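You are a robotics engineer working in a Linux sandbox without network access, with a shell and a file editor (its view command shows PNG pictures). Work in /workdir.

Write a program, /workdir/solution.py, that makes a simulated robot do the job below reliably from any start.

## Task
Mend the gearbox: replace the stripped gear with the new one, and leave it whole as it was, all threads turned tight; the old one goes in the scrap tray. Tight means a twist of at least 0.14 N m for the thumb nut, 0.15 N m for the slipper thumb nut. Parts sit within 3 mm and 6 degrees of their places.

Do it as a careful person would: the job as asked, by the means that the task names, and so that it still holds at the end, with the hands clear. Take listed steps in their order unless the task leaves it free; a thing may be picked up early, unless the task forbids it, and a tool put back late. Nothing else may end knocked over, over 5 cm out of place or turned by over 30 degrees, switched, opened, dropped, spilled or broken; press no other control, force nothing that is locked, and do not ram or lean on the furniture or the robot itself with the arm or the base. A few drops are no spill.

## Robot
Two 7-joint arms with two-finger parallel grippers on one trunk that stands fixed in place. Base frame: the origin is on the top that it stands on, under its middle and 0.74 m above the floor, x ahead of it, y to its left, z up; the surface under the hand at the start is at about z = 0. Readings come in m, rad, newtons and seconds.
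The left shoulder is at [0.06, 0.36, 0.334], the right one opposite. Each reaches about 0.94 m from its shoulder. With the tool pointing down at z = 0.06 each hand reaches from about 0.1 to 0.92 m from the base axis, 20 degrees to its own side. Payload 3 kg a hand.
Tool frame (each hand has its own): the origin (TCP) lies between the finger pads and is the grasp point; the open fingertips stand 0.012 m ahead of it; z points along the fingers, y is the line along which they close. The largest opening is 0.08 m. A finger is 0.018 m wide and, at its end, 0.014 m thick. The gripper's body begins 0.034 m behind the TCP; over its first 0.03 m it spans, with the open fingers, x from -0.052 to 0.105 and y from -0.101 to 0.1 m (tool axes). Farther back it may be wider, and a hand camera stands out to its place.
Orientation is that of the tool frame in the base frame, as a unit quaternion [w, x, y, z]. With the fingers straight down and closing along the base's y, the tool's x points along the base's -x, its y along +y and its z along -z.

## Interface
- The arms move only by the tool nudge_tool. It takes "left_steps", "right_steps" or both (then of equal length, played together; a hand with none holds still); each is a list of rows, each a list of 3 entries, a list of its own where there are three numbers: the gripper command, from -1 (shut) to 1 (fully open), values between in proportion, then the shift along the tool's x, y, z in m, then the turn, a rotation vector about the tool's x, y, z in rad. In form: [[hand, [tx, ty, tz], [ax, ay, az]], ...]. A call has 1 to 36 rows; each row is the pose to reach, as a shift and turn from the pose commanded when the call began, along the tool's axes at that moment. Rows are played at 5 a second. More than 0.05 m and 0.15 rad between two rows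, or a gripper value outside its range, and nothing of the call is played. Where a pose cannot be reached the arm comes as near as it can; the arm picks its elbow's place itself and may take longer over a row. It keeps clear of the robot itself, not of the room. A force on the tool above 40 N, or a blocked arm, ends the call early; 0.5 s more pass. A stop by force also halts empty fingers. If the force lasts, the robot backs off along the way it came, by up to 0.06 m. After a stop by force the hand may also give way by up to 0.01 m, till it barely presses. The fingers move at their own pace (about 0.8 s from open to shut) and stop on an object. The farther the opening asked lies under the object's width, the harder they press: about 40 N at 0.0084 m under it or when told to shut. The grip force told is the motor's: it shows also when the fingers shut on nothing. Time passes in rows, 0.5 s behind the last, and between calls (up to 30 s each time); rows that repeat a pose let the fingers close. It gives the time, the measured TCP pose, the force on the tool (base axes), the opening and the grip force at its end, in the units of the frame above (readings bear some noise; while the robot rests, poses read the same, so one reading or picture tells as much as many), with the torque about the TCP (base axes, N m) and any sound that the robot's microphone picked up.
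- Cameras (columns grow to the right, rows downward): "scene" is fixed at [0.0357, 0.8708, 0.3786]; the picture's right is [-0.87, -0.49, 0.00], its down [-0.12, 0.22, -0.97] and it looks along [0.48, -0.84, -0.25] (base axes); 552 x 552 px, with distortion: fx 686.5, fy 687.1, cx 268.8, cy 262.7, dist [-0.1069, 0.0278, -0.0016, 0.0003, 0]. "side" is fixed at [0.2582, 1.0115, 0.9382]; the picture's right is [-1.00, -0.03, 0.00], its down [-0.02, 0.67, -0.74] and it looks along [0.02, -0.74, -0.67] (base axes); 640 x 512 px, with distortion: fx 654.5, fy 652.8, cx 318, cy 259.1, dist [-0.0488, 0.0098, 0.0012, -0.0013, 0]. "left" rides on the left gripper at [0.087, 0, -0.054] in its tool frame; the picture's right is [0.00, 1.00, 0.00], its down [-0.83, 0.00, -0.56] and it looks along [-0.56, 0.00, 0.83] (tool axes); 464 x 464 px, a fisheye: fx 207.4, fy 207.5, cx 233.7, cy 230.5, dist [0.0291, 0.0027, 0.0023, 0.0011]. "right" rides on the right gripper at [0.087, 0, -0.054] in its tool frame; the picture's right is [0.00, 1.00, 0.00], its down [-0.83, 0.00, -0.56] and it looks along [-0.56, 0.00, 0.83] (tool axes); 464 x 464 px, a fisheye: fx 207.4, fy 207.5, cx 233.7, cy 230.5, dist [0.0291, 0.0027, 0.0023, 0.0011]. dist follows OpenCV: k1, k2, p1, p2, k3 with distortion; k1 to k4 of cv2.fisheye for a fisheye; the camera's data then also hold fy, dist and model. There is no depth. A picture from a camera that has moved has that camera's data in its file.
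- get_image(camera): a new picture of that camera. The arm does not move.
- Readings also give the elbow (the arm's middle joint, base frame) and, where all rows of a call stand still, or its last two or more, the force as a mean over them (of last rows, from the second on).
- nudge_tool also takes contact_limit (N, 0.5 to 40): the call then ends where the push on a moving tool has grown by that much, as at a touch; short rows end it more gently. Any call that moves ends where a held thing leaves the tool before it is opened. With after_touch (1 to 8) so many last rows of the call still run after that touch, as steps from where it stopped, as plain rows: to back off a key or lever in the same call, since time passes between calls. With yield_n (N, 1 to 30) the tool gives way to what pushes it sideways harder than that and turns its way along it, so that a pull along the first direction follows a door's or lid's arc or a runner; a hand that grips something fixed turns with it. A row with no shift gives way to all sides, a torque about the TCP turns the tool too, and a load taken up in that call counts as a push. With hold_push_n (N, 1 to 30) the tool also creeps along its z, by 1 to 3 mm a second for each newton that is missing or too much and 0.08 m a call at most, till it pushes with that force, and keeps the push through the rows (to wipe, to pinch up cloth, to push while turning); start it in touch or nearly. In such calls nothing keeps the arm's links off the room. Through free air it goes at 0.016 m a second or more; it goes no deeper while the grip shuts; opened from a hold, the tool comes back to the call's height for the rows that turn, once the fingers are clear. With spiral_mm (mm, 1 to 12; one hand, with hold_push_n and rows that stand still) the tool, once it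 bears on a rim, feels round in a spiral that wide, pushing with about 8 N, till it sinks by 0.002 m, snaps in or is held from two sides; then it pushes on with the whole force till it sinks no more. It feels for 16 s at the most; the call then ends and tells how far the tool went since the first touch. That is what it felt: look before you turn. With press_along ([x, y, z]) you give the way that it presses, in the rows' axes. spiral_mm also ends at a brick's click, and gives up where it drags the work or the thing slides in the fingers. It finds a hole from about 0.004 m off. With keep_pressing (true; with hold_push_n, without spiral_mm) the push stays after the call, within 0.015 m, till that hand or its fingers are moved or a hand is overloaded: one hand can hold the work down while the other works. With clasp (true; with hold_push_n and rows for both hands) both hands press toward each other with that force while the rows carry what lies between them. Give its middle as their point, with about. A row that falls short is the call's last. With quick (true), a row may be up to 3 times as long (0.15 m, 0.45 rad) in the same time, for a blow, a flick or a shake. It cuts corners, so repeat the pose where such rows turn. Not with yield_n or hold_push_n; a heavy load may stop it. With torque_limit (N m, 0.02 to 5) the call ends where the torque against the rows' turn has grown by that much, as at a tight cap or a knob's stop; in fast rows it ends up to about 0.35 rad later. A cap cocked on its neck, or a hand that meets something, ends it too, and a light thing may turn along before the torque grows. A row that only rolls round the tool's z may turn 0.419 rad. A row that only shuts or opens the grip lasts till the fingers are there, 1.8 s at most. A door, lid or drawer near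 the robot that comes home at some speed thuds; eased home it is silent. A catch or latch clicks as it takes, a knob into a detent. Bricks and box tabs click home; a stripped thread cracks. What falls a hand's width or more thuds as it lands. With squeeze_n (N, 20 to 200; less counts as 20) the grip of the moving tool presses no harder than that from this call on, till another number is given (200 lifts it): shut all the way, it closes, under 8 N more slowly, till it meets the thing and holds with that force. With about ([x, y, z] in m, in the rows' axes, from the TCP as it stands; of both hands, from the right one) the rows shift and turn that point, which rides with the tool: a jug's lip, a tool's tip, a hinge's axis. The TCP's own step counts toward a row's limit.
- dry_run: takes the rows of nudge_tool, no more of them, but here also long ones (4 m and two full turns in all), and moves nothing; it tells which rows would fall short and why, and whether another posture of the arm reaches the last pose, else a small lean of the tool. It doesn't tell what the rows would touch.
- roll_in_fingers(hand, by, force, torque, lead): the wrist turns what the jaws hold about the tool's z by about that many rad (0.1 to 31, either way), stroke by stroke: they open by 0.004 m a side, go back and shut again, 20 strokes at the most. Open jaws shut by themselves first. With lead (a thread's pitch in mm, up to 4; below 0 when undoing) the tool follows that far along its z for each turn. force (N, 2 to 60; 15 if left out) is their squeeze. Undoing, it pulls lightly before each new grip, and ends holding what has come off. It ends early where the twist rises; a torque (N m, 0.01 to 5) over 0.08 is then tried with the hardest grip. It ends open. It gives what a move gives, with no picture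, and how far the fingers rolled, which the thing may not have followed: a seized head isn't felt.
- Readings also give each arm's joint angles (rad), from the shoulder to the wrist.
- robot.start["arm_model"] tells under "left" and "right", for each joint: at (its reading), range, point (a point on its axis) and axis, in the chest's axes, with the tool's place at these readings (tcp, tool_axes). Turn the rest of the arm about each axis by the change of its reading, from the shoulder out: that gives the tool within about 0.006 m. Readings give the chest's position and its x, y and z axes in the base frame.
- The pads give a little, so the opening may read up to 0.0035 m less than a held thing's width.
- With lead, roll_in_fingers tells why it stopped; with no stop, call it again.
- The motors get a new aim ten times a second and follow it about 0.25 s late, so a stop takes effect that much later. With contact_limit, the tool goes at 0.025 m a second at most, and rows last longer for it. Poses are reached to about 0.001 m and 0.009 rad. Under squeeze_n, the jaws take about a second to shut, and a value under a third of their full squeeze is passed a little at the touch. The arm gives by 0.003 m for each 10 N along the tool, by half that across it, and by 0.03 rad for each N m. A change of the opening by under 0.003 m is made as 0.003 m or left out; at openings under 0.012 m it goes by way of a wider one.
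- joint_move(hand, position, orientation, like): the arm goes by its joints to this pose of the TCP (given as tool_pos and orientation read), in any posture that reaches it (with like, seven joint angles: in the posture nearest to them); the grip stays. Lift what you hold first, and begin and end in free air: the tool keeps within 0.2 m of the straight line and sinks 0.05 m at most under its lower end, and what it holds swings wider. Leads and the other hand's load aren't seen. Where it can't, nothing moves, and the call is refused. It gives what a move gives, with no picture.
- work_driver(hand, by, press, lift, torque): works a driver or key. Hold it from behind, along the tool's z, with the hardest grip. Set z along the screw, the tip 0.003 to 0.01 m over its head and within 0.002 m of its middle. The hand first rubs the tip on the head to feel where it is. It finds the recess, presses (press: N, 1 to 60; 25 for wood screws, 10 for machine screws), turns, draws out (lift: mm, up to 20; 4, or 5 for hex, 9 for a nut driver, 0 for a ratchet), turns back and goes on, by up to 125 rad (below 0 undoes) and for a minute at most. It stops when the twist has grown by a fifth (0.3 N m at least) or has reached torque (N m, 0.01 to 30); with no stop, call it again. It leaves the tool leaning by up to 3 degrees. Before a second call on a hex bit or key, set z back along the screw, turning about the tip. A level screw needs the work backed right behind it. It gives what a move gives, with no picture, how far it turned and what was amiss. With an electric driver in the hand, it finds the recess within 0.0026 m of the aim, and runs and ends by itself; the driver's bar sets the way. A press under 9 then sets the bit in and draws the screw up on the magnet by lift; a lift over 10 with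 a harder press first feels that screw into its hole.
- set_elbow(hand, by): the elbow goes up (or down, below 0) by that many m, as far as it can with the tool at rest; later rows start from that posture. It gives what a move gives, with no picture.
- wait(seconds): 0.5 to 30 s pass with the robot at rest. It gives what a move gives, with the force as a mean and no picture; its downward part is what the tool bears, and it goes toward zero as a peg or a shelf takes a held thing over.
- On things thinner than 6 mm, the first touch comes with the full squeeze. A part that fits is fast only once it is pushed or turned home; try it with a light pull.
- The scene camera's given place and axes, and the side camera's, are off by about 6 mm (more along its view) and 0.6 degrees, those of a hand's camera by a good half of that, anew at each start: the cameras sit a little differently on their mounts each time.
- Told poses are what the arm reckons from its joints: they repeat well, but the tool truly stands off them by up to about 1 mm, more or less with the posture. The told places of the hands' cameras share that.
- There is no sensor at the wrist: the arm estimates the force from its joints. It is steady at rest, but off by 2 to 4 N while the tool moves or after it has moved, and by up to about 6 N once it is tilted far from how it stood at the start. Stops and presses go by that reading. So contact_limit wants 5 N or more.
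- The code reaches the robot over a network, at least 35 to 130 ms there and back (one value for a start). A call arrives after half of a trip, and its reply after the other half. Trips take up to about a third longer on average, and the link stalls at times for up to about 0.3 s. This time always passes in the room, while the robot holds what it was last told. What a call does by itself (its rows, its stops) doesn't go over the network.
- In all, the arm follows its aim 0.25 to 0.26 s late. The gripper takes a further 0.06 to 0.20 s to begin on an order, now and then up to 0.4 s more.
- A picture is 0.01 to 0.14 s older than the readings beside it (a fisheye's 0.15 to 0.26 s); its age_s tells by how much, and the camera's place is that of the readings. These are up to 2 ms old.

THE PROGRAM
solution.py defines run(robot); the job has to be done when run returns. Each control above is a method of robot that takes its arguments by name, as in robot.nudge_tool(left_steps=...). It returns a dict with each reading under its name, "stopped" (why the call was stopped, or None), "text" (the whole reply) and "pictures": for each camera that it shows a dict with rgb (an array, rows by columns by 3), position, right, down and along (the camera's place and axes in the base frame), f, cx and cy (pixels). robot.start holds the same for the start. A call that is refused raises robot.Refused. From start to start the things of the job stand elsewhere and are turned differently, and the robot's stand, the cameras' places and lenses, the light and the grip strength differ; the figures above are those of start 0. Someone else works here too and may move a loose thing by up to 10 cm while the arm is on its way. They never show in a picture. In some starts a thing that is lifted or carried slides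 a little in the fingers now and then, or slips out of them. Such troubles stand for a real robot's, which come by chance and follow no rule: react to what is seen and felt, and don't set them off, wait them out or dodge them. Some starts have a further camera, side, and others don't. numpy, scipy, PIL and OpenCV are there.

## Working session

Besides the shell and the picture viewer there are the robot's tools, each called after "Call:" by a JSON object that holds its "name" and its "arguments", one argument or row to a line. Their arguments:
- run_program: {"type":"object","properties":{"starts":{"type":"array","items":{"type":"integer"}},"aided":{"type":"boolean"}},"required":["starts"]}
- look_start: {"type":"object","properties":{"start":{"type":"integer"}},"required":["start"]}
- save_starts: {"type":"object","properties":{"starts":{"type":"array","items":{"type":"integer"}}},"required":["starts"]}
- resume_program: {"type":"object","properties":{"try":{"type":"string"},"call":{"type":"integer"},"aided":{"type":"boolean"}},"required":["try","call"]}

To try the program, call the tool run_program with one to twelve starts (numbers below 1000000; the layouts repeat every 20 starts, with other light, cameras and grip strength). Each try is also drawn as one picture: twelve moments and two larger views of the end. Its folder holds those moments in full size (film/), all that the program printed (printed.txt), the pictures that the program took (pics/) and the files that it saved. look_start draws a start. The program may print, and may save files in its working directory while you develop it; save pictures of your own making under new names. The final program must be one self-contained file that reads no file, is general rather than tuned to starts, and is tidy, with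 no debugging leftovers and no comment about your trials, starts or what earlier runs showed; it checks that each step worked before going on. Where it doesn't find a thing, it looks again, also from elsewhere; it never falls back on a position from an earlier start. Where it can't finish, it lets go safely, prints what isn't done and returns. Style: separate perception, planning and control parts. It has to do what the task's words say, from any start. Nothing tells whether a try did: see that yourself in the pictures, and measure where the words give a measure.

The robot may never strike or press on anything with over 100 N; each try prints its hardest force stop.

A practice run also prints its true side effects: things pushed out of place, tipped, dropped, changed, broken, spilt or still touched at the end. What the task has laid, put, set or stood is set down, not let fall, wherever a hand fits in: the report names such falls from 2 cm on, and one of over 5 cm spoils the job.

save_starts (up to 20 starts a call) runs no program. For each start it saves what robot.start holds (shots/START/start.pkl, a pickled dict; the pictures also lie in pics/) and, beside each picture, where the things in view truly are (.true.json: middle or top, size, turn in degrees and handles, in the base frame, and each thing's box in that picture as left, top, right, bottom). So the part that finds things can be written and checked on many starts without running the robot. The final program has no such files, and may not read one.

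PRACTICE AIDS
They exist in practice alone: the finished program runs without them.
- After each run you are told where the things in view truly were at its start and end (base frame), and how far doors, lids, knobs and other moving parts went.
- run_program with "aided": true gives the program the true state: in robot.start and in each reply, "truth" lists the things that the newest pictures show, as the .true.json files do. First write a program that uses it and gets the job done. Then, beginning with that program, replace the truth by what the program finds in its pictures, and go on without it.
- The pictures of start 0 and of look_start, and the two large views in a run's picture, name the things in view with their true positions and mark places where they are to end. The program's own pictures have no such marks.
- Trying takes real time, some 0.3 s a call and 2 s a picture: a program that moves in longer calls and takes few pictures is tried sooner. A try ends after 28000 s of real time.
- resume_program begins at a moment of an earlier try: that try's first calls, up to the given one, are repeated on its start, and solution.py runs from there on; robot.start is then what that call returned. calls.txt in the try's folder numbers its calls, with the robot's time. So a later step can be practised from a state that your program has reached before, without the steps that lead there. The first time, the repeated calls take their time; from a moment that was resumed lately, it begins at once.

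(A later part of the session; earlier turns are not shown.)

View /tmp/sheets/a203.png

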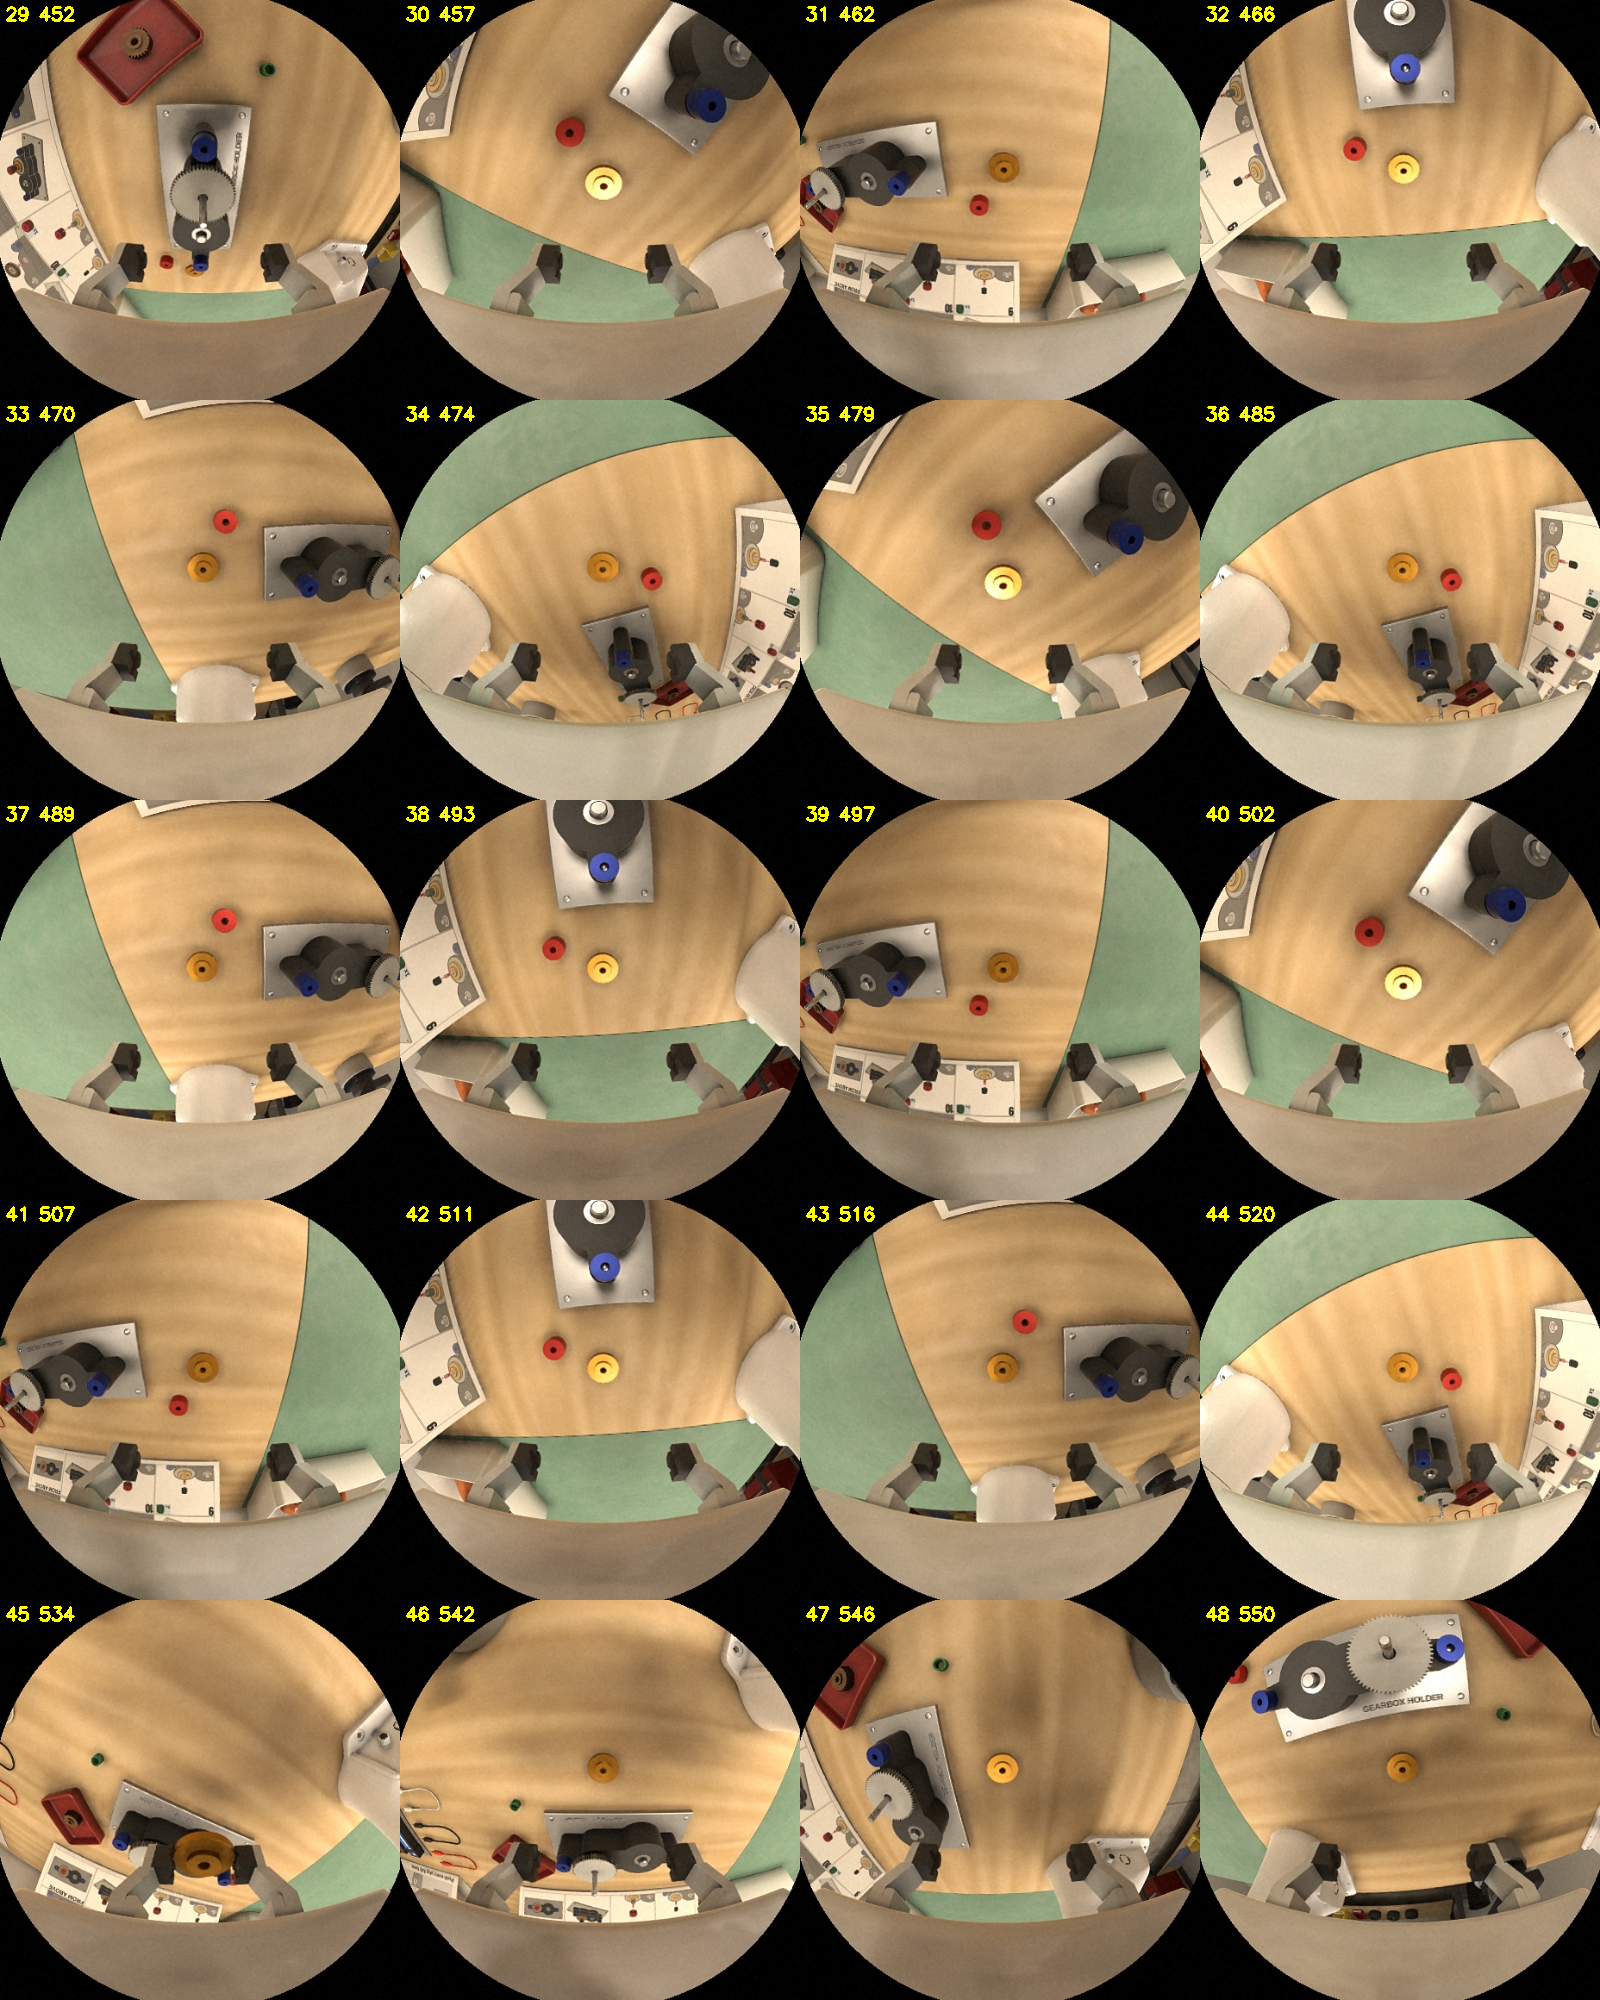

